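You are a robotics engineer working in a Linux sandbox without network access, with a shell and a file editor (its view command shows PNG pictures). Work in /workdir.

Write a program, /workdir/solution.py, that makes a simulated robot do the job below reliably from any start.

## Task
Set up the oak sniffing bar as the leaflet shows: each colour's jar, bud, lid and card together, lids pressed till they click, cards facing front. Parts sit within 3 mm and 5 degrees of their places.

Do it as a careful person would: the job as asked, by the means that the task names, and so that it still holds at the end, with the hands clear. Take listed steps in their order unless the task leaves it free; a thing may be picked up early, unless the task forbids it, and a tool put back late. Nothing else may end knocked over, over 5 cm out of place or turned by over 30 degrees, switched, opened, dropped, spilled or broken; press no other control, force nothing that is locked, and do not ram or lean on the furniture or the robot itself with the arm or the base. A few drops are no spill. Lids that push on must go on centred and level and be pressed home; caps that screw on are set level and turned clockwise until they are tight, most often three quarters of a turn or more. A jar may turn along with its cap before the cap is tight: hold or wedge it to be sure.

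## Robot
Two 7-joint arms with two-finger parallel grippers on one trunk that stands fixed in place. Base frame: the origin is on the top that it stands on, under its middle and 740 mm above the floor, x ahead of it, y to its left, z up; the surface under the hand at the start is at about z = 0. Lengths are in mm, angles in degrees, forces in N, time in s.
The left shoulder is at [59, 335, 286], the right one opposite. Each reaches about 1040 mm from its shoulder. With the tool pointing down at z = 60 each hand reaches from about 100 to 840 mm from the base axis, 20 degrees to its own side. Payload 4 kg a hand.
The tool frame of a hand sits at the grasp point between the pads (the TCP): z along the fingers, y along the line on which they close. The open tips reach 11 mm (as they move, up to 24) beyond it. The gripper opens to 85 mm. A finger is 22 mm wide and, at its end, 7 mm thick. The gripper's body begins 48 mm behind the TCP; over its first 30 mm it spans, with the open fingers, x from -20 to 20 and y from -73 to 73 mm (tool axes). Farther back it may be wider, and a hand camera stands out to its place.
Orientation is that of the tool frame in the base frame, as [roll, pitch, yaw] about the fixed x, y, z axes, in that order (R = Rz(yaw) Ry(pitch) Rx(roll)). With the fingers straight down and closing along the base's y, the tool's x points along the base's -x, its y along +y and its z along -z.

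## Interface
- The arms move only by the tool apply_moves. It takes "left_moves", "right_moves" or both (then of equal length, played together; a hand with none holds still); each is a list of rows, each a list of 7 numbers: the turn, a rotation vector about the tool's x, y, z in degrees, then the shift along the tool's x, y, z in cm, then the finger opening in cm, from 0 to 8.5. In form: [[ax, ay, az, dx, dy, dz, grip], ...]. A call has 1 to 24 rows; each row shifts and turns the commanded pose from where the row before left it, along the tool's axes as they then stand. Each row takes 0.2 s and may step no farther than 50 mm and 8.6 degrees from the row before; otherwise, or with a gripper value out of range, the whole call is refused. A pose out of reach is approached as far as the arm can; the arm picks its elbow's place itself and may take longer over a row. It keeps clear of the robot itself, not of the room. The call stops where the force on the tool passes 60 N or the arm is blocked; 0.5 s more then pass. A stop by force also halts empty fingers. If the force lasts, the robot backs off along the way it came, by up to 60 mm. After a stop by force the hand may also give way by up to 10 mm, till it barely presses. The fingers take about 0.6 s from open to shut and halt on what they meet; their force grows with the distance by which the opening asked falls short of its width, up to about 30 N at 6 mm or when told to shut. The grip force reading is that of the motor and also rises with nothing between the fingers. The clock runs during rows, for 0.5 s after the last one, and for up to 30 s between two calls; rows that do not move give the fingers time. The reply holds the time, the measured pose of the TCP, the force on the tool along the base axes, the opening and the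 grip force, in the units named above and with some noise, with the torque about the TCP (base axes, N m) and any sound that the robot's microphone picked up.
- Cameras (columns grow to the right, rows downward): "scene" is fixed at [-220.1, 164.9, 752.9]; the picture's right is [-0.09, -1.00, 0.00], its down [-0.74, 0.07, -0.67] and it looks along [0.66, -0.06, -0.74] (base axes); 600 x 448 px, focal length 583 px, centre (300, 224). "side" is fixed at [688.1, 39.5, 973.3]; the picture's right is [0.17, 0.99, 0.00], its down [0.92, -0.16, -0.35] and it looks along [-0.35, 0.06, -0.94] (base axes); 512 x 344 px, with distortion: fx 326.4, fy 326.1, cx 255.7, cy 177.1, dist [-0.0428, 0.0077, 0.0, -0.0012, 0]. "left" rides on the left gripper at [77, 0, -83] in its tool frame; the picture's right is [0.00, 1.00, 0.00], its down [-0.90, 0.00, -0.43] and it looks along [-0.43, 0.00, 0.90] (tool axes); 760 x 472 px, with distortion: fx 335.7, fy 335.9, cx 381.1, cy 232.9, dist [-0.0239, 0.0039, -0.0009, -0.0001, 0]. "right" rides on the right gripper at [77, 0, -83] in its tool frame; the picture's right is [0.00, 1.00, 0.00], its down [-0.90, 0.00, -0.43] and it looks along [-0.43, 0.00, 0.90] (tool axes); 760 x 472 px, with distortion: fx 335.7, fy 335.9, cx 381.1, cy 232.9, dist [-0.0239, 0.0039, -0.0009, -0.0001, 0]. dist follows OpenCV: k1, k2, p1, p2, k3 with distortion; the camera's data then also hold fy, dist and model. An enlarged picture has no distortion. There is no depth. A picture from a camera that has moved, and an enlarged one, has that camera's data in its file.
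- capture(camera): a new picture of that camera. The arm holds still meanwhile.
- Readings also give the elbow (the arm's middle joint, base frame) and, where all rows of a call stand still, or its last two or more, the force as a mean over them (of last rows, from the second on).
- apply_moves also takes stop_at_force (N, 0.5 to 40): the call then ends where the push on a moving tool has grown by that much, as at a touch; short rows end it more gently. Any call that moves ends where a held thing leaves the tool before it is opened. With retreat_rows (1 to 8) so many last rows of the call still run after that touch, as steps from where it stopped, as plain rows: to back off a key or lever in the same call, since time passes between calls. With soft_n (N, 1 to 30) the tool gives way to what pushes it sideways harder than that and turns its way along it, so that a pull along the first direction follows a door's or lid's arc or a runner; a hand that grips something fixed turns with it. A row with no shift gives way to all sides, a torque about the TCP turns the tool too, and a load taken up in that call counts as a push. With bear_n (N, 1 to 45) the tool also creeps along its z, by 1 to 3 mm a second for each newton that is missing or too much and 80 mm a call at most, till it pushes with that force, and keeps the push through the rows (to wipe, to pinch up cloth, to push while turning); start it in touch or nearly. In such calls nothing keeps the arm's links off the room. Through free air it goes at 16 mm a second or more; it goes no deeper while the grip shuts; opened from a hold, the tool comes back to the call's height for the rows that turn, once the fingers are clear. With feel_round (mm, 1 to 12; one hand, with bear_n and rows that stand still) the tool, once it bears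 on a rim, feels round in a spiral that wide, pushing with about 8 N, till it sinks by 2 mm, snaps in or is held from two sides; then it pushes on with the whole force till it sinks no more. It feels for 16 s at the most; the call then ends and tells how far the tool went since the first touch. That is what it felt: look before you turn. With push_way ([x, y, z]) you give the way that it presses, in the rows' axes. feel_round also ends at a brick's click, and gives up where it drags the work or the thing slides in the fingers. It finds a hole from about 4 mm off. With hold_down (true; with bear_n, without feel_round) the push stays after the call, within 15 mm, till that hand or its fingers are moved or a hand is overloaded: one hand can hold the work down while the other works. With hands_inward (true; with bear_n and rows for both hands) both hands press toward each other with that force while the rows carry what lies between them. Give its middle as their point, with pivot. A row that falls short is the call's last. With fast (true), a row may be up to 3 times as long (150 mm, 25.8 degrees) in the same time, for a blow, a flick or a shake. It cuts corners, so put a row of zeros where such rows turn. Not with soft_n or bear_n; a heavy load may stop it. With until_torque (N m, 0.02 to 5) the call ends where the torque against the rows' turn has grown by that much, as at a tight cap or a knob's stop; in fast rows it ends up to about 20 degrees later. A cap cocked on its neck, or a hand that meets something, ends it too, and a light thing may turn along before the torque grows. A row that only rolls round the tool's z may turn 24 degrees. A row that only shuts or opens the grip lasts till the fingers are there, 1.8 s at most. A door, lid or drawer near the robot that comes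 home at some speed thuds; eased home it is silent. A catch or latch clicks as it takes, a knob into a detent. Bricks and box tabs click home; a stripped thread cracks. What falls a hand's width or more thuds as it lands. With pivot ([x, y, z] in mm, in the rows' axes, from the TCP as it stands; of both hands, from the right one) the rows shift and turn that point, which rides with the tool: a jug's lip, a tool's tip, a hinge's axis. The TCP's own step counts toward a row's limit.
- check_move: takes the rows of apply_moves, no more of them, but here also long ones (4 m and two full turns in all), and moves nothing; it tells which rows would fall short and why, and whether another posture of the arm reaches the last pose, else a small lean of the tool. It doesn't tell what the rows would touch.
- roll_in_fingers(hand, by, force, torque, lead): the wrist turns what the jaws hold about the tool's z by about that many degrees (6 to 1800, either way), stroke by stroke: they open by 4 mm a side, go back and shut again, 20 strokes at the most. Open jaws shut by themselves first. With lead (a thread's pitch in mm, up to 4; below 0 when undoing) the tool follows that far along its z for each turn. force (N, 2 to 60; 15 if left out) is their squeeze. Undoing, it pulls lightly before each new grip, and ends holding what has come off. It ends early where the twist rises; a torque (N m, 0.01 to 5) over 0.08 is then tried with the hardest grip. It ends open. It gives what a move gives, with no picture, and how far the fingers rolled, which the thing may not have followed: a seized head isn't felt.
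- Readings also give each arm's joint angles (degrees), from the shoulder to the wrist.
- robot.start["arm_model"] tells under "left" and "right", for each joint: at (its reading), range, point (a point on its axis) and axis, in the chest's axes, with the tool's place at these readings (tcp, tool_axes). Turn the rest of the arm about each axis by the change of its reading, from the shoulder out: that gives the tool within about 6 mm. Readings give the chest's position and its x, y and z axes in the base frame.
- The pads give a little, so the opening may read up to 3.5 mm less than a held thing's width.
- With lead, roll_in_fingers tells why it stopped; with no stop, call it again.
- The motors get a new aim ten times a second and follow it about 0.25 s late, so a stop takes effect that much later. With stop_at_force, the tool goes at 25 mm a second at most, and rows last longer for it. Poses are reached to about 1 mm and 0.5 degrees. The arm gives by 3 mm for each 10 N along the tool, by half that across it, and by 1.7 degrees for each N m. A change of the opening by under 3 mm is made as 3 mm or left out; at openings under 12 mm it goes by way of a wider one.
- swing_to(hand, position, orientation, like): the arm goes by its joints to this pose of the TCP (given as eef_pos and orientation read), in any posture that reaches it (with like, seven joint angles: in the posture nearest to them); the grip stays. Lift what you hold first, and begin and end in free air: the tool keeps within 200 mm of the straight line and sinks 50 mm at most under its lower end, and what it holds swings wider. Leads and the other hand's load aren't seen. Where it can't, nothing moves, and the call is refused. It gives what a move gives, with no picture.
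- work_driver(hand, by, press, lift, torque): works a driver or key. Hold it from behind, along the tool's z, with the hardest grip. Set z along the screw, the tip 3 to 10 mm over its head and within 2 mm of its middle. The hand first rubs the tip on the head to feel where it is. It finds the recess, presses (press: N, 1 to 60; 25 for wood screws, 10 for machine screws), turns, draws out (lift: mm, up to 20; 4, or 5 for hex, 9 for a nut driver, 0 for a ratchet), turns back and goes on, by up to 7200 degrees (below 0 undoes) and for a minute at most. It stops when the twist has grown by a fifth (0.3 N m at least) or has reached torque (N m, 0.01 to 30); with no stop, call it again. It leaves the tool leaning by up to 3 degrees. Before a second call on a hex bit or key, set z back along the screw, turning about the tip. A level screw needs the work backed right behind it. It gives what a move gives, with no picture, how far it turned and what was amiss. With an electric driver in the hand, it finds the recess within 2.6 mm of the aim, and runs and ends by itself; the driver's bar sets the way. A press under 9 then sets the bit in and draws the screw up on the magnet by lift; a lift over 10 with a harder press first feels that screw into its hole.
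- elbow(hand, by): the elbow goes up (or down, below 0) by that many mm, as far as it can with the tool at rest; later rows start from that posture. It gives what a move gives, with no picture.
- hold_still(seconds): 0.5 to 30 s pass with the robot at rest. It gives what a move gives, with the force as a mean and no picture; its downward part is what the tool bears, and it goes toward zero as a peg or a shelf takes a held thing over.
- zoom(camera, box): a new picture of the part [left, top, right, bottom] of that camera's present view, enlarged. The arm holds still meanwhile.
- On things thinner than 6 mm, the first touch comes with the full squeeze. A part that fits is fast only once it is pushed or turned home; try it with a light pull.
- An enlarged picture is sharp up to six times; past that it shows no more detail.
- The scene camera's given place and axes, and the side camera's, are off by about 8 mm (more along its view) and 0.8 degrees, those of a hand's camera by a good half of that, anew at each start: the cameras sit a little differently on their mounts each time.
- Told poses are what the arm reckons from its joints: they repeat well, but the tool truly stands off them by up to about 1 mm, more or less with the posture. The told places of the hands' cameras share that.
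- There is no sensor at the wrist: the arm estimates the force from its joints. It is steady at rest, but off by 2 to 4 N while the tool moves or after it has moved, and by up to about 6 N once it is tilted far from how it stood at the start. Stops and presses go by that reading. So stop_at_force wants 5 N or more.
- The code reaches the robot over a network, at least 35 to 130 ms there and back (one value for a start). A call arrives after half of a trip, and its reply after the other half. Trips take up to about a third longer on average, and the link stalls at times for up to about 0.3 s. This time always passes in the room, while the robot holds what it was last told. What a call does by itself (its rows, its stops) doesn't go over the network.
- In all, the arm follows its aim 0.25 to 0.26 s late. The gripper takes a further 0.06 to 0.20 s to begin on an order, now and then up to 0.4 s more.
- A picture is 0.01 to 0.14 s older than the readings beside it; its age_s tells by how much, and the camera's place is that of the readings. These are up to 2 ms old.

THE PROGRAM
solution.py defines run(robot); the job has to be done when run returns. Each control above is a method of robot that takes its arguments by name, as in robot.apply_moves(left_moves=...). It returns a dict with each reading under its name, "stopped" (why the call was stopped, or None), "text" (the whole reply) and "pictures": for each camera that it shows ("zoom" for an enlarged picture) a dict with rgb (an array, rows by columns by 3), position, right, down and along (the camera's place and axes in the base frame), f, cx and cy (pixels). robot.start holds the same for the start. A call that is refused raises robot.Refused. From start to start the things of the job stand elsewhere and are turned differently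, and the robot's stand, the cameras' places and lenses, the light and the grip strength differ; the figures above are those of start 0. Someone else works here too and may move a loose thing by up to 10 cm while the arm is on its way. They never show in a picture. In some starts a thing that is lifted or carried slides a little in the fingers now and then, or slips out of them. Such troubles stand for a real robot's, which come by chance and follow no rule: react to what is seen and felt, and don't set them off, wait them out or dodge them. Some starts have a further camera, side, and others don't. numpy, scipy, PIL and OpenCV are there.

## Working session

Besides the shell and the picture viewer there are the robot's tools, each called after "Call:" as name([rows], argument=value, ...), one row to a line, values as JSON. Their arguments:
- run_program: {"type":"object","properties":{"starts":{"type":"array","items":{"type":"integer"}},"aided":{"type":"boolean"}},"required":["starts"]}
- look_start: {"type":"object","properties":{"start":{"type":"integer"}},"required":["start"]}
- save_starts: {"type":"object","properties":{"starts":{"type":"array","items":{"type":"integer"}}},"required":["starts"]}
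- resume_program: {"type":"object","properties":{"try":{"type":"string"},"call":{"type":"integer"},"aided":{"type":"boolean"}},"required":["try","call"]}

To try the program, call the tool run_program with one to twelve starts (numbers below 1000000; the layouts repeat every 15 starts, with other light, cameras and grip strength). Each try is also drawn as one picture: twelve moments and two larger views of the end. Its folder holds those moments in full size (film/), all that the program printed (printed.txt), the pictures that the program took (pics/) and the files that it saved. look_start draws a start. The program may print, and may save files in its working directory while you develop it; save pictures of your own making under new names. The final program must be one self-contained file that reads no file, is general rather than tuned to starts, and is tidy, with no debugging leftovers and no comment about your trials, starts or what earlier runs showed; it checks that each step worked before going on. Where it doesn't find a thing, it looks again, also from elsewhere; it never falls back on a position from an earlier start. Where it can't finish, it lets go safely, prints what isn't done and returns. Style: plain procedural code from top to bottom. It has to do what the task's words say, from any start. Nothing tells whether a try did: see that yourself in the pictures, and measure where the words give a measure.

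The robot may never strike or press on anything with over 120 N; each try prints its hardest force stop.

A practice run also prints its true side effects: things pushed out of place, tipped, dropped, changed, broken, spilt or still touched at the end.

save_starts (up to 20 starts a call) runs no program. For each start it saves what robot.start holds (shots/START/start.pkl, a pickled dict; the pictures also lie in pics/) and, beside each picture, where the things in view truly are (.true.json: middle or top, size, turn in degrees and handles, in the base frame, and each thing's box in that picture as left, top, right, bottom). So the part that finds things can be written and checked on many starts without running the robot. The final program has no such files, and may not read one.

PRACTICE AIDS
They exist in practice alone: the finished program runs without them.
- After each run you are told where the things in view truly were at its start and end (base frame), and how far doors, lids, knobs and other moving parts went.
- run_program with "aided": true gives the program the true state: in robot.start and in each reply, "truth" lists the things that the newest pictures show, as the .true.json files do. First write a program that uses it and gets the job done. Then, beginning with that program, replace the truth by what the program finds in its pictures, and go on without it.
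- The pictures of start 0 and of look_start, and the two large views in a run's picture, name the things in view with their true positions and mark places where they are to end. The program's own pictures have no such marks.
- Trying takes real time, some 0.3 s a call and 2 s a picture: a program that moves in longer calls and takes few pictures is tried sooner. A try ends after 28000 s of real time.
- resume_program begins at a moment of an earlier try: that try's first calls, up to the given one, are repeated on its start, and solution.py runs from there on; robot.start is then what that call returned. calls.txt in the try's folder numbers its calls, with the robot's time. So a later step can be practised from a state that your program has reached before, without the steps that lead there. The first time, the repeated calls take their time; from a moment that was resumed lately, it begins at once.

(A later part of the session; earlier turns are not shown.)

Call:
run_program(starts=[18,24,27,49,50,51,53,55], aided=true)

```text
start 18: the program ran to its end; ended at 958 s after 708 calls; force stops 0; side effects: none; picture: runs/075_start18/film.png
truly, at the start (base frame, mm): oak jar bar middle [302.0, -53.0, 14.0], turned -64.0 degrees; green sniffing jar middle [-6.0, 116.0, 26.0], turned -29.0 degrees; green bud middle [336.0, -415.0, 14.0], turned 14.0 degrees; green name card middle [528.0, -175.0, 63.0], turned -9.0 degrees; orange sniffing jar middle [136.0, 130.0, 26.0], turned -39.0 degrees; orange bud middle [297.0, -327.0, 14.0], turned 28.0 degrees; orange name card middle [534.0, -138.0, 63.0], turned -9.0 degrees; purple sniffing jar middle [93.0, -53.0, 26.0], turned -45.0 degrees; purple bud middle [316.0, -371.0, 14.0], turned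 42.0 degrees; purple name card middle [522.0, -213.0, 63.0], turned -9.0 degrees; green lens lid middle [297.0, 169.0, 8.0], turned -51.0 degrees; orange lens lid middle [53.0, 188.0, 8.0], turned -53.0 degrees; purple lens lid middle [150.0, 260.0, 8.0], turned -56.0 degrees; card holder middle [528.0, -177.0, 13.0], turned -9.0 degrees; sample tray middle [316.0, -371.0, 4.0], turned -66.0 degrees; leaflet middle [509.0, 195.0, 133.0], turned -49.0 degrees
truly, at the end (base frame, mm): oak jar bar middle [302.0, -53.0, 14.0], turned -64.0 degrees; green sniffing jar middle [253.0, 30.0, 41.0], turned 12.0 degrees; green bud middle [253.0, 30.0, 45.0], turned 120.0 degrees; green name card middle [298.0, 52.0, 73.0], turned -63.0 degrees; orange sniffing jar middle [296.0, -57.0, 41.0], turned -119.0 degrees; orange bud middle [295.0, -58.0, 45.0], turned -62.0 degrees; orange name card middle [342.0, -34.0, 73.0], turned -64.0 degrees; purple sniffing jar middle [338.0, -142.0, 41.0], turned -107.0 degrees; purple bud middle [338.0, -142.0, 45.0], turned 117.0 degrees; purple name card middle [384.0, -120.0, 73.0], turned -64.0 degrees; green lens lid middle [253.0, 30.0, 69.0], turned -83.0 degrees; orange lens lid middle [296.0, -57.0, 69.0], turned -176.0 degrees; purple lens lid middle [338.0, -142.0, 69.0], turned -120.0 degrees
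TROUBLE 195 set_up bud green it slips out of the fingers
C g  [-4,8 y26|-4,7 y27] [2,-2 y-2|1,-2 y2] [1,-0 y1|-1,-1 y4] t61
C o  [-4,-5 y-14|-3,-5 y-6] [0,1 y5|1,1 y7] [-0,-1 y-2|1,-1 y2] t0
C p  [0,4 y2|-0,6 y1] [-2,-1 y-1|-2,-0 y-1] [1,-0 y0|1,1 y1] t0
  !! stopped 499 stopped in row 8 (right hand): the held thing left the tool; the comma
  heard 499 thud
TROUBLE 499 set_up lid orange stopped in row 8 (right hand): the held thing left the tool; the commanded pose is now the measured one
g3 ooo4 p2 g3 o4 
708 958.3

start 24: the program ran to its end; ended at 835 s after 644 calls; force stops 0; side effects: none; picture: runs/075_start24/film.png
truly, at the start (base frame, mm): oak jar bar middle [360.0, -47.0, 14.0], turned -48.0 degrees; green sniffing jar middle [54.0, 110.0, 26.0], turned -51.0 degrees; green bud middle [476.0, -345.0, 14.0], turned 47.0 degrees; green name card middle [560.0, -210.0, 63.0], turned -51.0 degrees; orange sniffing jar middle [179.0, 91.0, 26.0], turned -41.0 degrees; orange bud middle [395.0, -293.0, 14.0], turned 61.0 degrees; orange name card middle [589.0, -186.0, 63.0], turned -51.0 degrees; purple sniffing jar middle [134.0, -54.0, 26.0], turned -52.0 degrees; purple bud middle [436.0, -319.0, 14.0], turned 75.0 degrees; purple name card middle [530.0, -234.0, 63.0], turned -51.0 degrees; green lens lid middle [247.0, 203.0, 8.0], turned -49.0 degrees; orange lens lid middle [123.0, 156.0, 8.0], turned -65.0 degrees; purple lens lid middle [191.0, 319.0, 8.0], turned -23.0 degrees; leaflet middle [550.0, 138.0, 133.0], turned -49.0 degrees; sample tray middle [435.0, -319.0, 4.0], turned -33.0 degrees; card holder middle [559.0, -211.0, 13.0], turned -51.0 degrees
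truly, at the end (base frame, mm): oak jar bar middle [360.0, -47.0, 14.0], turned -48.0 degrees; green sniffing jar middle [290.0, 19.0, 41.0], turned -23.0 degrees; green bud middle [288.0, 18.0, 45.0], turned 132.0 degrees; green name card middle [327.0, 54.0, 73.0], turned -48.0 degrees; orange sniffing jar middle [353.0, -52.0, 41.0], turned -134.0 degrees; orange bud middle [353.0, -53.0, 45.0], turned 135.0 degrees; orange name card middle [392.0, -18.0, 73.0], turned -48.0 degrees; purple sniffing jar middle [419.0, -123.0, 41.0], turned -89.0 degrees; purple bud middle [418.0, -122.0, 45.0], turned 132.0 degrees; purple name card middle [457.0, -89.0, 73.0], turned -48.0 degrees; green lens lid middle [290.0, 19.0, 69.0], turned -98.0 degrees; orange lens lid middle [353.0, -52.0, 69.0], turned 128.0 degrees; purple lens lid middle [419.0, -123.0, 69.0], turned -41.0 degrees
TROUBLE 181 set_up bud green it slips out of the fingers
TROUBLE 246 set_up bud green it slips out of the fingers
  MOVED 250 green bud by 5 z14 t60
  MOVED 250 orange bud by 7 z14 t0
  MOVED 250 purple bud by 5 z14 t0
  MOVED 250 sample tray by 13 z4 t0
C g  [5,-3 y-3|3,-4 y-4] [-0,-1 y-3|-1,-1 y0] t60
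C o  [1,-4 y-3|-0,-4 y0] [0,-1 y1|-0,-1 y3] t0
C p  [0,4 y1|-1,4 y0] [-2,-0 y-1|-2,0 y0] t0
g2 o2 p2 g2 o2 
644 835.4

start 27: the program ran to its end; ended at 879 s after 639 calls; force stops 0; side effects: none; picture: runs/075_start27/film.png
truly, at the start (base frame, mm): oak jar bar middle [361.0, -114.0, 14.0], turned -36.0 degrees; green sniffing jar middle [79.0, -85.0, 26.0], turned -8.0 degrees; green bud middle [543.0, -400.0, 14.0], turned 29.0 degrees; green name card middle [594.0, -282.0, 63.0], turned -48.0 degrees; orange sniffing jar middle [185.0, 56.0, 26.0], turned -37.0 degrees; orange bud middle [483.0, -325.0, 14.0], turned 43.0 degrees; orange name card middle [623.0, -257.0, 63.0], turned -48.0 degrees; purple sniffing jar middle [154.0, -33.0, 26.0], turned -39.0 degrees; purple bud middle [513.0, -362.0, 14.0], turned 57.0 degrees; purple name card middle [566.0, -307.0, 63.0], turned -48.0 degrees; green lens lid middle [265.0, 129.0, 8.0], turned -40.0 degrees; orange lens lid middle [66.0, 112.0, 8.0], turned -43.0 degrees; purple lens lid middle [134.0, 160.0, 8.0], turned -63.0 degrees; leaflet middle [588.0, 43.0, 133.0], turned -55.0 degrees; sample tray middle [513.0, -363.0, 4.0], turned -51.0 degrees; card holder middle [594.0, -283.0, 13.0], turned -48.0 degrees
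truly, at the end (base frame, mm): oak jar bar middle [361.0, -114.0, 14.0], turned -36.0 degrees; green sniffing jar middle [279.0, -63.0, 41.0], turned 75.0 degrees; green bud middle [280.0, -64.0, 45.0], turned -37.0 degrees; green name card middle [309.0, -22.0, 73.0], turned -36.0 degrees; orange sniffing jar middle [357.0, -120.0, 41.0], turned -76.0 degrees; orange bud middle [357.0, -121.0, 45.0], turned 141.0 degrees; orange name card middle [386.0, -78.0, 73.0], turned -36.0 degrees; purple sniffing jar middle [434.0, -177.0, 41.0], turned -72.0 degrees; purple bud middle [435.0, -178.0, 45.0], turned -36.0 degrees; purple name card middle [464.0, -135.0, 73.0], turned -36.0 degrees; green lens lid middle [279.0, -63.0, 69.0], turned -45.0 degrees; orange lens lid middle [357.0, -120.0, 69.0], turned -79.0 degrees; purple lens lid middle [434.0, -177.0, 69.0], turned -111.0 degrees
TROUBLE 252 set_up bud orange it slips out of the fingers
  MOVED 257 orange bud by 8 z14 t0
  !! stopped 304 stopped in row 5 (right hand): the held thing left the tool; the comma
  heard 304 thud
TROUBLE 304 set_up bud orange stopped in row 5 (right hand): the held thing left the tool; the commanded pose is now the measured one
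C g  [1,-0 y-1|0,0 y0] t0
C o  [-2,-2 y-1|-2,-2 y-3] [2,-0 y0|1,-0 y-3] t120
C p  [0,-4 y-6|0,-5 y-3] [-2,-1 y3|-2,-1 y3] [0,-1 y0|-0,-1 y0] t0
g3 oo4 p3 g2 o4 
639 879.0

start 49: the program ran to its end; ended at 859 s after 659 calls; force stops 0; side effects: none; picture: runs/075_start49/film.png
truly, at the start (base frame, mm): oak jar bar middle [343.0, -86.0, 14.0], turned -39.0 degrees; green sniffing jar middle [40.0, 129.0, 26.0], turned -5.0 degrees; green bud middle [453.0, -451.0, 14.0], turned 39.0 degrees; green name card middle [514.0, -233.0, 63.0], turned -52.0 degrees; orange sniffing jar middle [195.0, 110.0, 26.0], turned -53.0 degrees; orange bud middle [381.0, -388.0, 14.0], turned 53.0 degrees; orange name card middle [544.0, -210.0, 63.0], turned -52.0 degrees; purple sniffing jar middle [109.0, 2.0, 26.0], turned -68.0 degrees; purple bud middle [417.0, -420.0, 14.0], turned 67.0 degrees; purple name card middle [484.0, -256.0, 63.0], turned -52.0 degrees; green lens lid middle [299.0, 180.0, 8.0], turned -68.0 degrees; orange lens lid middle [129.0, 158.0, 8.0], turned -45.0 degrees; purple lens lid middle [181.0, 226.0, 8.0], turned -70.0 degrees; leaflet middle [602.0, 49.0, 133.0], turned -53.0 degrees; sample tray middle [417.0, -420.0, 4.0], turned -41.0 degrees; card holder middle [513.0, -234.0, 13.0], turned -52.0 degrees
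truly, at the end (base frame, mm): oak jar bar middle [343.0, -86.0, 14.0], turned -39.0 degrees; green sniffing jar middle [263.0, -31.0, 41.0], turned -164.0 degrees; green bud middle [263.0, -32.0, 45.0], turned 141.0 degrees; green name card middle [295.0, 8.0, 73.0], turned -39.0 degrees; orange sniffing jar middle [339.0, -91.0, 41.0], turned -93.0 degrees; orange bud middle [338.0, -92.0, 45.0], turned 144.0 degrees; orange name card middle [370.0, -52.0, 73.0], turned -39.0 degrees; purple sniffing jar middle [413.0, -152.0, 41.0], turned 43.0 degrees; purple bud middle [411.0, -151.0, 45.0], turned 138.0 degrees; purple name card middle [445.0, -112.0, 73.0], turned -39.0 degrees; green lens lid middle [263.0, -31.0, 69.0], turned 163.0 degrees; orange lens lid middle [339.0, -91.0, 69.0], turned -83.0 degrees; purple lens lid middle [413.0, -152.0, 69.0], turned -93.0 degrees
TROUBLE 197 set_up bud green it slips out of the fingers
TROUBLE 337 set_up bud purple it slips out of the fingers
C g  [2,6 y8|2,5 y7] [-0,-1 y-3|-0,-2 y0] t0
C o  [-2,4 y0|-2,4 y2] [-0,-1 y0|-0,-1 y2] t0
C p  [2,5 y-17|1,6 y-20] [-1,-1 y-3|-0,-1 y-3] t0
g2 oo3 pp3 g2 o3 
659 859.0

start 50: the program ran to its end; ended at 817 s after 683 calls; force stops 0; side effects: none; picture: runs/075_start50/film.png
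truly, at the start (base frame, mm): oak jar bar middle [322.0, -47.0, 14.0], turned -56.0 degrees; green sniffing jar middle [20.0, 129.0, 26.0], turned -65.0 degrees; green bud middle [326.0, -326.0, 14.0], turned 74.0 degrees; green name card middle [527.0, -223.0, 63.0], turned -58.0 degrees; orange sniffing jar middle [172.0, 96.0, 26.0], turned -53.0 degrees; orange bud middle [231.0, -316.0, 14.0], turned 88.0 degrees; orange name card middle [560.0, -203.0, 63.0], turned -58.0 degrees; purple sniffing jar middle [72.0, -127.0, 26.0], turned -48.0 degrees; purple bud middle [279.0, -321.0, 14.0], turned 102.0 degrees; purple name card middle [495.0, -244.0, 63.0], turned -58.0 degrees; green lens lid middle [258.0, 179.0, 8.0], turned -44.0 degrees; orange lens lid middle [86.0, 202.0, 8.0], turned -66.0 degrees; purple lens lid middle [178.0, 244.0, 8.0], turned -28.0 degrees; leaflet middle [606.0, 100.0, 133.0], turned -47.0 degrees; card holder middle [526.0, -224.0, 13.0], turned -58.0 degrees; sample tray middle [279.0, -321.0, 4.0], turned -6.0 degrees
truly, at the end (base frame, mm): oak jar bar middle [322.0, -47.0, 14.0], turned -56.0 degrees; green sniffing jar middle [262.0, 27.0, 41.0], turned -75.0 degrees; green bud middle [260.0, 28.0, 45.0], turned 127.0 degrees; green name card middle [304.0, 57.0, 73.0], turned -56.0 degrees; orange sniffing jar middle [316.0, -51.0, 41.0], turned -109.0 degrees; orange bud middle [314.0, -50.0, 45.0], turned 126.0 degrees; orange name card middle [358.0, -23.0, 73.0], turned -56.0 degrees; purple sniffing jar middle [371.0, -130.0, 41.0], turned -87.0 degrees; purple bud middle [369.0, -130.0, 45.0], turned 125.0 degrees; purple name card middle [412.0, -102.0, 73.0], turned -55.0 degrees; green lens lid middle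 [262.0, 27.0, 69.0], turned -68.0 degrees; orange lens lid middle [316.0, -51.0, 69.0], turned -121.0 degrees; purple lens lid middle [371.0, -130.0, 69.0], turned -78.0 degrees
  MOVED 110 orange sniffing jar by 97 z26 t0
C g  [0,0 y-4|-0,-1 y0] [-2,-1 y2|-2,-2 y4] [-0,-0 y1|-1,-1 y3] t0
C o  [3,2 y-3|1,1 y-1] [-1,-0 y-2|-2,-0 y2] t0
C p  [6,0 y-2|5,2 y-1] [-0,-1 y0|-0,-0 y1] t0
  unwind 451 carry right
TROUBLE 452 set_up lid orange swing_to was refused: it found no way there; nothing moved
  unwind 464 look_down right
  unwind 516 carry right
gg4 o2 p2 g4 o2 
682 817.0

start 51: the program ran to its end; ended at 815 s after 667 calls; force stops 0; side effects: none; picture: runs/075_start51/film.png
truly, at the start (base frame, mm): oak jar bar middle [342.0, -66.0, 14.0], turned -50.0 degrees; green sniffing jar middle [16.0, 133.0, 26.0], turned -60.0 degrees; green bud middle [423.0, -354.0, 14.0], turned 38.0 degrees; green name card middle [567.0, -270.0, 63.0], turned -58.0 degrees; orange sniffing jar middle [141.0, 97.0, 26.0], turned -78.0 degrees; orange bud middle [352.0, -290.0, 14.0], turned 52.0 degrees; orange name card middle [599.0, -249.0, 63.0], turned -58.0 degrees; purple sniffing jar middle [77.0, -125.0, 26.0], turned -6.0 degrees; purple bud middle [387.0, -322.0, 14.0], turned 66.0 degrees; purple name card middle [535.0, -290.0, 63.0], turned -58.0 degrees; green lens lid middle [303.0, 240.0, 8.0], turned -63.0 degrees; orange lens lid middle [213.0, 181.0, 8.0], turned -69.0 degrees; purple lens lid middle [182.0, 319.0, 8.0], turned -29.0 degrees; leaflet middle [550.0, 85.0, 133.0], turned -36.0 degrees; sample tray middle [387.0, -322.0, 4.0], turned -42.0 degrees; card holder middle [566.0, -270.0, 13.0], turned -58.0 degrees
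truly, at the end (base frame, mm): oak jar bar middle [342.0, -66.0, 14.0], turned -50.0 degrees; green sniffing jar middle [274.0, 3.0, 41.0], turned 175.0 degrees; green bud middle [274.0, 1.0, 45.0], turned -49.0 degrees; green name card middle [313.0, 36.0, 73.0], turned -50.0 degrees; orange sniffing jar middle [336.0, -71.0, 41.0], turned 115.0 degrees; orange bud middle [335.0, -69.0, 45.0], turned 134.0 degrees; orange name card middle [375.0, -38.0, 73.0], turned -50.0 degrees; purple sniffing jar middle [398.0, -144.0, 41.0], turned 36.0 degrees; purple bud middle [398.0, -144.0, 45.0], turned 130.0 degrees; purple name card middle [436.0, -111.0, 73.0], turned -50.0 degrees; green lens lid middle [274.0, 3.0, 69.0], turned -82.0 degrees; orange lens lid middle [336.0, -71.0, 69.0], turned -74.0 degrees; purple lens lid middle [398.0, -144.0, 69.0], turned -79.0 degrees
  !! stopped 152 stopped in row 8 (right hand): the held thing left the tool; the comma
TROUBLE 152 set_up jar purple stopped in row 8 (right hand): the held thing left the tool; the commanded pose is now the measured one
C g  [1,-1 y1|1,-2 y1] t0
C o  [-1,-2 y3|-2,-2 y5] [0,-0 y-1|-1,-1 y2] t0
C p  [-2,-2 y2|-2,-2 y3] [0,-1 y-1|-2,-1 y1] t0
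TROUBLE 393 set_up lid green it is not where it was
TROUBLE 417 set_up lid green it is not where it was
TROUBLE 499 set_up lid purple it is not where it was
  unwind 508 look_down right
ggg4 o4 p2 g4 o4 
667 815.1

start 53: the program ran to its end; ended at 685 s after 532 calls; force stops 0; side effects: none; picture: runs/075_start53/film.png
truly, at the start (base frame, mm): oak jar bar middle [292.0, -77.0, 14.0], turned -37.0 degrees; green sniffing jar middle [2.0, 148.0, 26.0], turned -65.0 degrees; green bud middle [388.0, -388.0, 14.0], turned 32.0 degrees; green name card middle [525.0, -196.0, 63.0], turned -51.0 degrees; orange sniffing jar middle [144.0, 124.0, 26.0], turned -32.0 degrees; orange bud middle [324.0, -317.0, 14.0], turned 46.0 degrees; orange name card middle [554.0, -172.0, 63.0], turned -51.0 degrees; purple sniffing jar middle [37.0, -88.0, 26.0], turned -38.0 degrees; purple bud middle [356.0, -353.0, 14.0], turned 60.0 degrees; purple name card middle [495.0, -219.0, 63.0], turned -51.0 degrees; green lens lid middle [234.0, 192.0, 8.0], turned -53.0 degrees; orange lens lid middle [64.0, 91.0, 8.0], turned -52.0 degrees; purple lens lid middle [75.0, 203.0, 8.0], turned -27.0 degrees; leaflet middle [520.0, 172.0, 133.0], turned -51.0 degrees; card holder middle [524.0, -196.0, 13.0], turned -51.0 degrees; sample tray middle [356.0, -353.0, 4.0], turned -48.0 degrees
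truly, at the end (base frame, mm): oak jar bar middle [292.0, -77.0, 14.0], turned -37.0 degrees; green sniffing jar middle [211.0, -26.0, 41.0], turned -103.0 degrees; green bud middle [209.0, -25.0, 45.0], turned 142.0 degrees; green name card middle [241.0, 15.0, 73.0], turned -37.0 degrees; orange sniffing jar middle [287.0, -83.0, 41.0], turned -99.0 degrees; orange bud middle [287.0, -84.0, 45.0], turned 143.0 degrees; orange name card middle [318.0, -43.0, 73.0], turned -37.0 degrees; purple sniffing jar middle [364.0, -141.0, 41.0], turned 75.0 degrees; purple bud middle [364.0, -140.0, 45.0], turned 143.0 degrees; purple name card middle [394.0, -100.0, 73.0], turned -37.0 degrees; green lens lid middle [211.0, -26.0, 69.0], turned -90.0 degrees; orange lens lid middle [287.0, -83.0, 69.0], turned -60.0 degrees; purple lens lid middle [364.0, -141.0, 69.0], turned 101.0 degrees
C g  [-1,-1 y-2|-1,-1 y-1] t0
C o  [-0,-0 y-2|0,-1 y0] t0
C p  [-1,-0 y1|-1,1 y0] t0
g3 ooo3 p2 g2 o3 
532 684.5

start 55: the program ran to its end; ended at 682 s after 524 calls; force stops 0; side effects: none; picture: runs/075_start55/film.png
truly, at the start (base frame, mm): oak jar bar middle [359.0, -45.0, 14.0], turned -31.0 degrees; green sniffing jar middle [-19.0, 131.0, 26.0], turned -64.0 degrees; green bud middle [320.0, -353.0, 14.0], turned 28.0 degrees; green name card middle [573.0, -264.0, 63.0], turned -50.0 degrees; orange sniffing jar middle [157.0, 79.0, 26.0], turned -41.0 degrees; orange bud middle [260.0, -278.0, 14.0], turned 42.0 degrees; orange name card middle [602.0, -239.0, 63.0], turned -50.0 degrees; purple sniffing jar middle [121.0, -120.0, 26.0], turned -25.0 degrees; purple bud middle [290.0, -316.0, 14.0], turned 56.0 degrees; purple name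 card middle [544.0, -288.0, 63.0], turned -50.0 degrees; green lens lid middle [225.0, 128.0, 8.0], turned -56.0 degrees; orange lens lid middle [69.0, 187.0, 8.0], turned -73.0 degrees; purple lens lid middle [311.0, 246.0, 8.0], turned -66.0 degrees; leaflet middle [555.0, 82.0, 133.0], turned -45.0 degrees; card holder middle [572.0, -264.0, 13.0], turned -50.0 degrees; sample tray middle [290.0, -316.0, 4.0], turned -52.0 degrees
truly, at the end (base frame, mm): oak jar bar middle [359.0, -45.0, 14.0], turned -31.0 degrees; green sniffing jar middle [273.0, -3.0, 41.0], turned -140.0 degrees; green bud middle [273.0, -2.0, 45.0], turned 150.0 degrees; green name card middle [298.0, 41.0, 73.0], turned -31.0 degrees; orange sniffing jar middle [356.0, -52.0, 41.0], turned -72.0 degrees; orange bud middle [354.0, -52.0, 45.0], turned -27.0 degrees; orange name card middle [382.0, -8.0, 73.0], turned -31.0 degrees; purple sniffing jar middle [438.0, -101.0, 41.0], turned 18.0 degrees; purple bud middle [437.0, -102.0, 45.0], turned -31.0 degrees; purple name card middle [462.0, -59.0, 73.0], turned -31.0 degrees; green lens lid middle [273.0, -3.0, 69.0], turned -87.0 degrees; orange lens lid middle [356.0, -52.0, 69.0], turned -88.0 degrees; purple lens lid middle [438.0, -101.0, 69.0], turned -96.0 degrees
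C g  [-0,1 y-1|-1,0 y0] t0
C o  [1,1 y-5|2,1 y-1] [-2,-0 y0|1,-1 y4] t0
C p  [-1,-1 y-3|0,-1 y0] t0
g2 oo3 p-2 g3 o3 
524 681.5
```

```bash
cd /workdir; ls; ls dev; wc -l dev/p[1-4]*.py; cat dev/mk.sh
```

```text
dev
pics
runs
shots
solution.py
start0
base0.py
c1.py
cam.py
consts.txt
e1.py
e2.py
e3.py
e4.py
e5.py
e6.py
e7.py
e8.py
e9.py
geo1.pkl
geo1.py
go.py
hook.py
lay.py
m1.png
m2.png
mk.sh
mkres.py
mont.py
off.py
old
old2
old3
p1_head.py
p2_move.py
p3a_view.py
p3b_find.py
p3c_fit.py
p3d_look.py
p4_steps.py
pinches.py
restore.py
spy.py
stub.py
sub.py
t1.py
t10.py
t2.py
t3.py
t4.py
t5.py
t6.py
t7.pkl
t7.py
t8.py
t9.py
x1.py
x2.py
x3.py
x4.py
x5.py
x6.py
x7.py
x8.py
  134 dev/p1_head.py
  257 dev/p2_move.py
   49 dev/p3a_view.py
   98 dev/p3b_find.py
  119 dev/p3c_fit.py
  231 dev/p3d_look.py
  365 dev/p4_steps.py
 1253 total
cd /workdir; cat dev/p[1-4]*.py dev/hook.py dev/spy.py > solution.py; python -c "import solution"
```

```bash
cd /workdir; cat dev/p1_head.py dev/p2_move.py
```

```text
"""Sets up the oak sniffing bar in the leaflet's order: jars, buds, lids, cards.

Lengths are in mm and angles in degrees. A pose is [x, y, z, yaw, pitch, roll] in the base frame.
A thing's pose is that of the middle of its underside; its front faces its own -y.
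A hand's pose is that of its TCP, with z up along the wrist, y along the closing line and the camera towards -x.
"""
from contextlib import suppress
from types import SimpleNamespace

import cv2
import numpy as np
from scipy.optimize import least_squares
from scipy.spatial.transform import Rotation

COLOURS = ("green", "orange", "purple")
SIDE = {"left": 1, "right": -1}
HAND_TO_TOOL = np.diag([-1.0, 1.0, -1.0])
SHOULDER_X, SHOULDER_Y, WRIST_LENGTH = 60, 330, 309

BAR_TOP, STATION_PITCH, JAR_RIM, TRAY_FLOOR, TRAY_RIM, CARD_IN_HOLDER = 26, 96, 67, 4, 8, 5
SEATS = {"jar": (-8, 15), "bud": (-8, 35), "lid": (-8, 61), "card": (42, 15)}
ROUND = ("jar", "lid")
WIDTH = {"jar": 50, "bud": 12, "lid": 56, "card": 3}
HEIGHT = {"jar": 52, "bud": 19, "lid": 16, "card": 115}
TIP_HEIGHT = {"jar": 25, "bud": 3, "lid": 3, "card": 88}
OPEN = {"jar": 68, "bud": 31, "lid": 72, "card": 22}
ENTRY = {"jar": 11, "bud": 32, "lid": 6, "card": 11}

# Grips on a bud: height of the fingertips, widest and narrowest opening. Only the first fits deep into a jar.
BY_SHOULDERS, BY_SIDES = (16.8, 13.5, 10), (7.5, 21.6, 19.8)

# How far the shut fingers can move inside a jar, along the hand's x and y.
ROOM_IN_JAR = 4.5, 7.2

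# Solids: pose of the middle, half sizes, and the radius by which the outline is rounded outwards.
SHAPES = {
    "jar": [((0, 0, 26, 0, 0, 0), (0, 0, 26), 25)],
    "bud": [((0, 0, 10, 0, 0, 0), (6, 0, 10), 11)],
    "lid": [((0, 0, 8, 0, 0, 0), (0, 0, 8), 28)],
    "card": [((0, 0, 58, 0, 0, 0), (35, 3, 58), 0)],
    "bar": [((0, 0, 13, 0, 0, 0), (150, 62, 14), 0)],
    "holder": [((0, 0, 13, 0, 0, 0), (46, 50, 13), 0)],
    "leaflet": [((0, -29, 133, 0, 0, -27), (210, 4, 149), 8), ((0, 67, 133, 0, 0, 12.5), (210, 4, 136), 8),
                ((0, 20, 50, 0, 0, 0), (210, 70, 50), 0)],
    "robot": [((0, 0, 30, 0, 0, 0), (0, 0, 30), 50), ((-20, 0, 80, 0, 0, 0), (90, 28, 32), 0),
              ((-70, 0, 405, 0, -15, 0), (0, 0, 320), 24),
              ((60, 330, 170, 0, 0, 0), (0, 0, 170), 52), ((60, -330, 170, 0, 0, 0), (0, 0, 170), 52)],
}

# Tints: range of hue, range of saturation, least brightness, and the mix of red, green and blue that marks an edge.
TINTS = {
    "green": ((67, 143), (0.25, 2), 0.12, (-1, 1.3, -0.3)),
    "orange": ((-9, 26), (0.45, 2), 0.12, (1, -1, 0)),
    "purple": ((240, 296), (0.25, 2), 0.12, (0.2, -1.2, 1)),
    "oak": ((25, 41), (0.42, 2), 0.12, (1, 0, -1)),
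    "amber": ((12, 40), (0.6, 2), 0.12, (1, 0, -1)),
    "white": ((-9, 369), (-1, 0.42), 0.25, (0, 0, 1)),
}

# The search for a thing: the grid and the turns on which it begins, and the score that counts as a find.
SEARCH = {"bar": (9, range(0, 360, 6), 0.6), "leaflet": (12, range(0, 360, 6), 0.6),
          "holder": (8, range(0, 180, 12), 0.5), "jar": (5, range(1), 0.68), "lid": (4, range(1), 0.8),
          "bud": (3, range(0, 180, 20), 0.84), "card": (4, range(0, 360, 6), 0.75)}

# Poses of the left hand from which to look over the table; the right hand mirrors them.
LOOKOUTS = [(260, 170, 430, 170), (450, 170, 430, 0)]
MORE_LOOKOUTS = [(430, 330, 430, 90), (600, 120, 430, -110), (330, 60, 430, -80)]

# How many points of its edges must agree with a picture for a thing to count as measured.
AGREEING = {"bar": 55, "jar": 24, "lid": 40, "card": 65}

S = SimpleNamespace()


class Trouble(Exception):
    """A step did not work out."""


# ---------------------------------------------------------------- geometry

def pose(*values):
    return np.array(list(values) + [0] * (6 - len(values)), float)


def axes(p):
    return Rotation.from_euler("ZYX", p[3:], degrees=True).as_matrix()


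def pose_of(position, rotation):
    return np.r_[position, Rotation.from_matrix(rotation).as_euler("ZYX", degrees=True)]


def to_world(p, points):
    return np.asarray(points, float) @ axes(p).T + p[:3]


def to_local(p, points):
    return (np.asarray(points, float) - p[:3]) @ axes(p)


def compose(p, q):
    return pose_of(to_world(p, q[:3]), axes(p) @ axes(q))


def inverse(p):
    return pose_of(to_local(p, [0, 0, 0]), axes(p).T)


def raised(p, height):
    return p + pose(0, 0, height)


def wrap(angle):
    return (angle + 180) % 360 - 180


def lattice(xs, ys, zs):
    return np.stack(np.meshgrid(xs, ys, zs, indexing="ij"), -1).reshape(-1, 3).astype(float)


def circle(radius, z, count=24):
    a = np.arange(count) * 2 * np.pi / count
    return np.c_[radius * np.cos(a), radius * np.sin(a), np.full(count, z)]


def station(colour):
    return (COLOURS.index(colour) - 1) * STATION_PITCH


def seat(kind, colour):
    """Where a part belongs, by the bar's latest pose."""
    return compose(S.places["bar", None], pose(station(colour), *SEATS[kind]))


# ---------------------------------------------------------------- moving

def command(name, **arguments):
    try:
        reply = getattr(S.robot, name)(**arguments)
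    except S.robot.Refused as refusal:
        raise Trouble(f"{name} was refused: {refusal}")
    if "left_eef_pos" in reply:
        S.readings = reply
    S.clicks += "snap" in str(reply.get("heard"))
    return reply


def reading(hand, name):
    return S.readings[f"{hand}_{name}"]


def hand_pose(hand):
    tool = Rotation.from_euler("xyz", reading(hand, "orientation"), degrees=True).as_matrix()
    return pose_of(reading(hand, "eef_pos"), tool @ HAND_TO_TOOL)


def between(start, goals, step, turn):
    """Poses from start through the goals, no farther apart than step and turn."""
    poses = [start]
    for goal in goals:
        change = goal - poses[-1]
        count = int(max(np.linalg.norm(change[:3]) / step, np.abs(change[3:]).sum() / turn)) + 1
        poses += list(np.linspace(poses[-1], goal, count + 1)[1:])
    return poses


def rows_along(hand, goals, step, turn):
    poses = between(hand_pose(hand), goals, step, turn)
    rows = []
    for a, b in zip(poses, poses[1:]):
        tool = axes(a) @ HAND_TO_TOOL
        spin = Rotation.from_matrix(tool.T @ axes(b) @ HAND_TO_TOOL).as_rotvec(degrees=True)
        rows.append(np.r_[spin, (b - a)[:3] @ tool / 10, S.opening[hand] / 10].tolist())
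    return rows


def play(hand, rows, **options):
    for first in range(0, len(rows), 24):
        reply = command("apply_moves", **{hand + "_moves": rows[first:first + 24]}, **options)
        if reply["stopped"]:
            break
    return reply


def set_opening(hand, *openings):
    """Moves the fingers to each of the openings in turn."""
    S.opening[hand] = openings[-1]
    play(hand, [[0, 0, 0, 0, 0, 0, opening / 10] for opening in np.repeat(openings, 2).tolist()])


def shift(hand, goal, step=30, **options):
    """A straight move that turns the hand the short way round."""
    now = hand_pose(hand)
    goal = pose(*goal[:3], now[3] + wrap(goal[3] - now[3]), *goal[4:])
    return play(hand, rows_along(hand, [goal], step, 6), **options)


def lift(hand, height, step=20):
    goal = raised(hand_pose(hand), height)
    if shift(hand, goal, step)["stopped"] and (S.load[hand] or shift(hand, goal, step)["stopped"]):
        raise Trouble("the hand lost its load or was stopped on its way up")


def lower(hand, z, force, step=4):
    """Goes straight down to z or to a touch; tells how far above z the hand stays."""
    now = hand_pose(hand)
    shift(hand, raised(now, z - now[2]), step, stop_at_force=force)
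    return hand_pose(hand)[2] - z


def settle(hand, goal, point=(0, 0, 0), across=0.5, up=2):
    """Moves to a nearby pose until the given point of the hand is within so much of its place."""
    for _ in range(5):
        error = to_world(hand_pose(hand), point) - to_world(goal, point)
        if np.hypot(*error[:2]) < across and abs(error[2]) < up and abs(wrap(hand_pose(hand)[3] - goal[3])) < 0.5:
            return
        shift(hand, goal, 10)


# ---------------------------------------------------------------- keeping clear

def finger_reach(opening):
    """How far the fingertips reach below the TCP."""
    return np.sqrt(57 ** 2 - (opening / 2 - 6.3) ** 2) - 33


def hand_points(opening):
    """Points on the outside of the fingers, the gripper, its camera and the wrist."""
    tip, half = -finger_reach(opening), opening / 2
    outline = [(11, half, tip), (11, half + 7, tip), (11, half + 14, tip + 14), (14, half + 19, tip + 30),
               (18, half + 26, tip + 46), (20, 56 + opening / 5, 48), (20, 56 + opening / 5, 70)]
    parts = [lattice((-x, 0, x), (-y, y), [z]) for x, y, z in outline]
    parts += [lattice((-20, 20), (-30, 0, 30), [50]), lattice((-102, -80, -58), (-25, 0, 25), (60, 90, 125)),
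              lattice([68], (-30, 0, 30), (90, 120, 150))]
    return np.vstack(parts + [circle(50, z, 12) for z in range(80, 340, 32)])


def load_points(hand):
    """Points on what the hand holds, in the hand's frame."""
    if S.load[hand] is None:
        return np.zeros((0, 3))
    kind, grasp = S.load[hand]
    middle, half, radius = SHAPES[kind][0]
    core = lattice(*[np.unique([-h, 0, h]) for h in half]) + middle[:3]
    return to_world(grasp, (core[:, None] + circle(radius, 0, 8)).reshape(-1, 3))


def solids(ignore=()):
    things = {**S.places, **{part: seat(*part) for part in S.done}, ("robot", None): pose()}
    return [(compose(place, pose(*middle)), half, radius) for name, place in things.items() if name not in ignore
            for middle, half, radius in SHAPES[name[0]]]


def clearance(poses, points, obstacles):
    cloud = np.vstack([to_world(p, points) for p in poses])
    least = np.inf
    for middle, half, radius in obstacles:
        out = np.maximum(np.abs(to_local(middle, cloud)) - half, 0)
        least = min(least, np.hypot(np.maximum(np.hypot(out[:, 0], out[:, 1]) - radius, 0), out[:, 2]).min())
    return least


def polar(hand, point):
    """Distance and bearing from the hand's shoulder."""
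    x, y = point[0] - SHOULDER_X, point[1] - SIDE[hand] * SHOULDER_Y
    return np.array([np.hypot(x, y), np.degrees(np.arctan2(y, x))])


def wrist_polar(hand, p):
    return polar(hand, to_world(p, (0, 0, WRIST_LENGTH)))


def unwrapped(hand, goal):
    """The goal with its yaw on the turn that keeps the arm's last joint in range, and that joint's angle there."""
    now = hand_pose(hand)
    swing = wrist_polar(hand, goal)[1] - wrist_polar(hand, now)[1]
    neutral = now[3] + swing + SIDE[hand] * reading(hand, "joint angles")[6]
    twist = wrap(goal[3] - neutral)
    return pose(*goal[:3], neutral + twist, *goal[4:]), abs(twist)


def route(hand, goal, below=0):
    """Poses that lead up, round the shoulder and down to the goal, or None. The arm must also reach below it."""
    now, goal = hand_pose(hand), unwrapped(hand, goal)[0]
    points = np.vstack([hand_points(S.opening[hand]), load_points(hand)])
    lowest = 88 - min((points @ axes(p)[2]).min() for p in (now, goal))
    sweep = np.linspace(now, goal, 7)
    distance, bearing = np.linspace(polar(hand, now), polar(hand, goal), 7).T
    arc = sweep.copy()
    arc[:, 0] = SHOULDER_X + distance * np.cos(np.radians(bearing))
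    arc[:, 1] = SIDE[hand] * SHOULDER_Y + distance * np.sin(np.radians(bearing))
    obstacles, tries = solids(), 0
    margin = min(18, clearance([raised(p, max(lowest - p[2], 0)) for p in (now, goal)], points, obstacles) - 1)
    for floor in lowest + np.array([0, 25, 50, 90, 140, 210]):
        for way in (sweep.copy(), arc.copy()):
            way[:, 2] = np.maximum(way[:, 2], floor)
            if clearance(between(way[0], way[1:], 15, 10), points, obstacles) < max(margin, 4):
                continue
            rows = rows_along(hand, [*way, goal, raised(goal, -below)], 400, 90)
            if "short" not in command("check_move", **{hand + "_moves": rows})["text"]:
                return [*way, goal]
            tries += 1
            if tries == 4:
                return None
    return None


def follow(hand, way):
    reply = play(hand, rows_along(hand, way + way[-1:], 40, 8))
    if reply["stopped"]:
        raise Trouble(reply["stopped"])
    now = hand_pose(hand)
    if np.linalg.norm(now[:3] - way[-1][:3]) > 12 or abs(wrap(now[3] - way[-1][3])) > 4:
        S.awkward.append((hand, way[-1]))
        raise Trouble("the arm fell short of its goal")


def travel(hand, goal):
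    """Takes the hand to the goal if there is a clear way; tells whether it did."""
    use(hand)
    way = route(hand, goal)
    if way:
        follow(hand, way)
    return bool(way)


def unwind(hand):
    """Raises an arm and brings it into its elbow-up posture in front of its shoulder."""
    lift(hand, 430 - hand_pose(hand)[2], 40)
    command("swing_to", hand=hand, position=[400, SIDE[hand] * SHOULDER_Y, 430], orientation=[180, 0, 0],
            like=[0, 10, 0, 70, 0, 100, 0])


def park(hand):
    goal = pose(230, SIDE[hand] * 590, 450, 180 + SIDE[hand] * 57)
    way = route(hand, goal)
    if not way:
        unwind(hand)
        way = route(hand, goal)
    if way:
        follow(hand, way)


def use(hand):
    """One arm works at a time; the other waits at its side."""
    if S.active != hand:
        park(S.active)
        S.active = hand


def usable_hands():
    """The hands that may go to work, the active one first."""
    return [S.active] if S.load[S.active] else sorted(SIDE, key=lambda hand: hand != S.active)


def failures_at(hand, p):
    """How often the hand was held up at much the same place and turn."""
    return sum(other == hand and np.hypot(*(p - q)[:2]) < 20 and abs(wrap(p[3] - q[3])) < 40 for other, q in S.awkward)


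def choices(options, opening, above, ignore, hands):
    """Pairs of a hand and one of the poses, the roomiest and easiest first."""
    points, obstacles, ranked = hand_points(opening), solids(ignore), []
    for option in options:
        room = clearance([raised(option, z) for z in np.linspace(0, above, 6)], points, obstacles)
        for hand in hands:
            if room > 3 and 248 < wrist_polar(hand, option)[0] < 700:
                strain = max(unwrapped(hand, option)[1] - 100, 0) / 8 + abs(option[4]) / 2
                cost = strain + 60 / min(room, 20) + 6 * (hand != S.active) + 20 * failures_at(hand, option)
                ranked.append((cost, hand, option))
    return [entry[1:] for entry in sorted(ranked, key=lambda entry: entry[0])]


def approach(options, opening, above, ignore, hands=None):
    """Takes a hand to so much above the best of the poses that it can reach; tells the hand and that pose."""
    hands = hands or usable_hands()
    for count in (8, 24, 90):
        best = choices(options, opening, above, ignore, hands)[:count]
        for hand, option in sorted(best, key=lambda choice: choice[0] != best[0][0]):
            use(hand)
            if S.load[hand] is None:
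                S.opening[hand] = opening
            way = route(hand, raised(option, above), above)
            if way:
                follow(hand, way)
                return hand, option
        if best:
            unwind(S.active)
    raise Trouble("no hand finds a clear way there")
```

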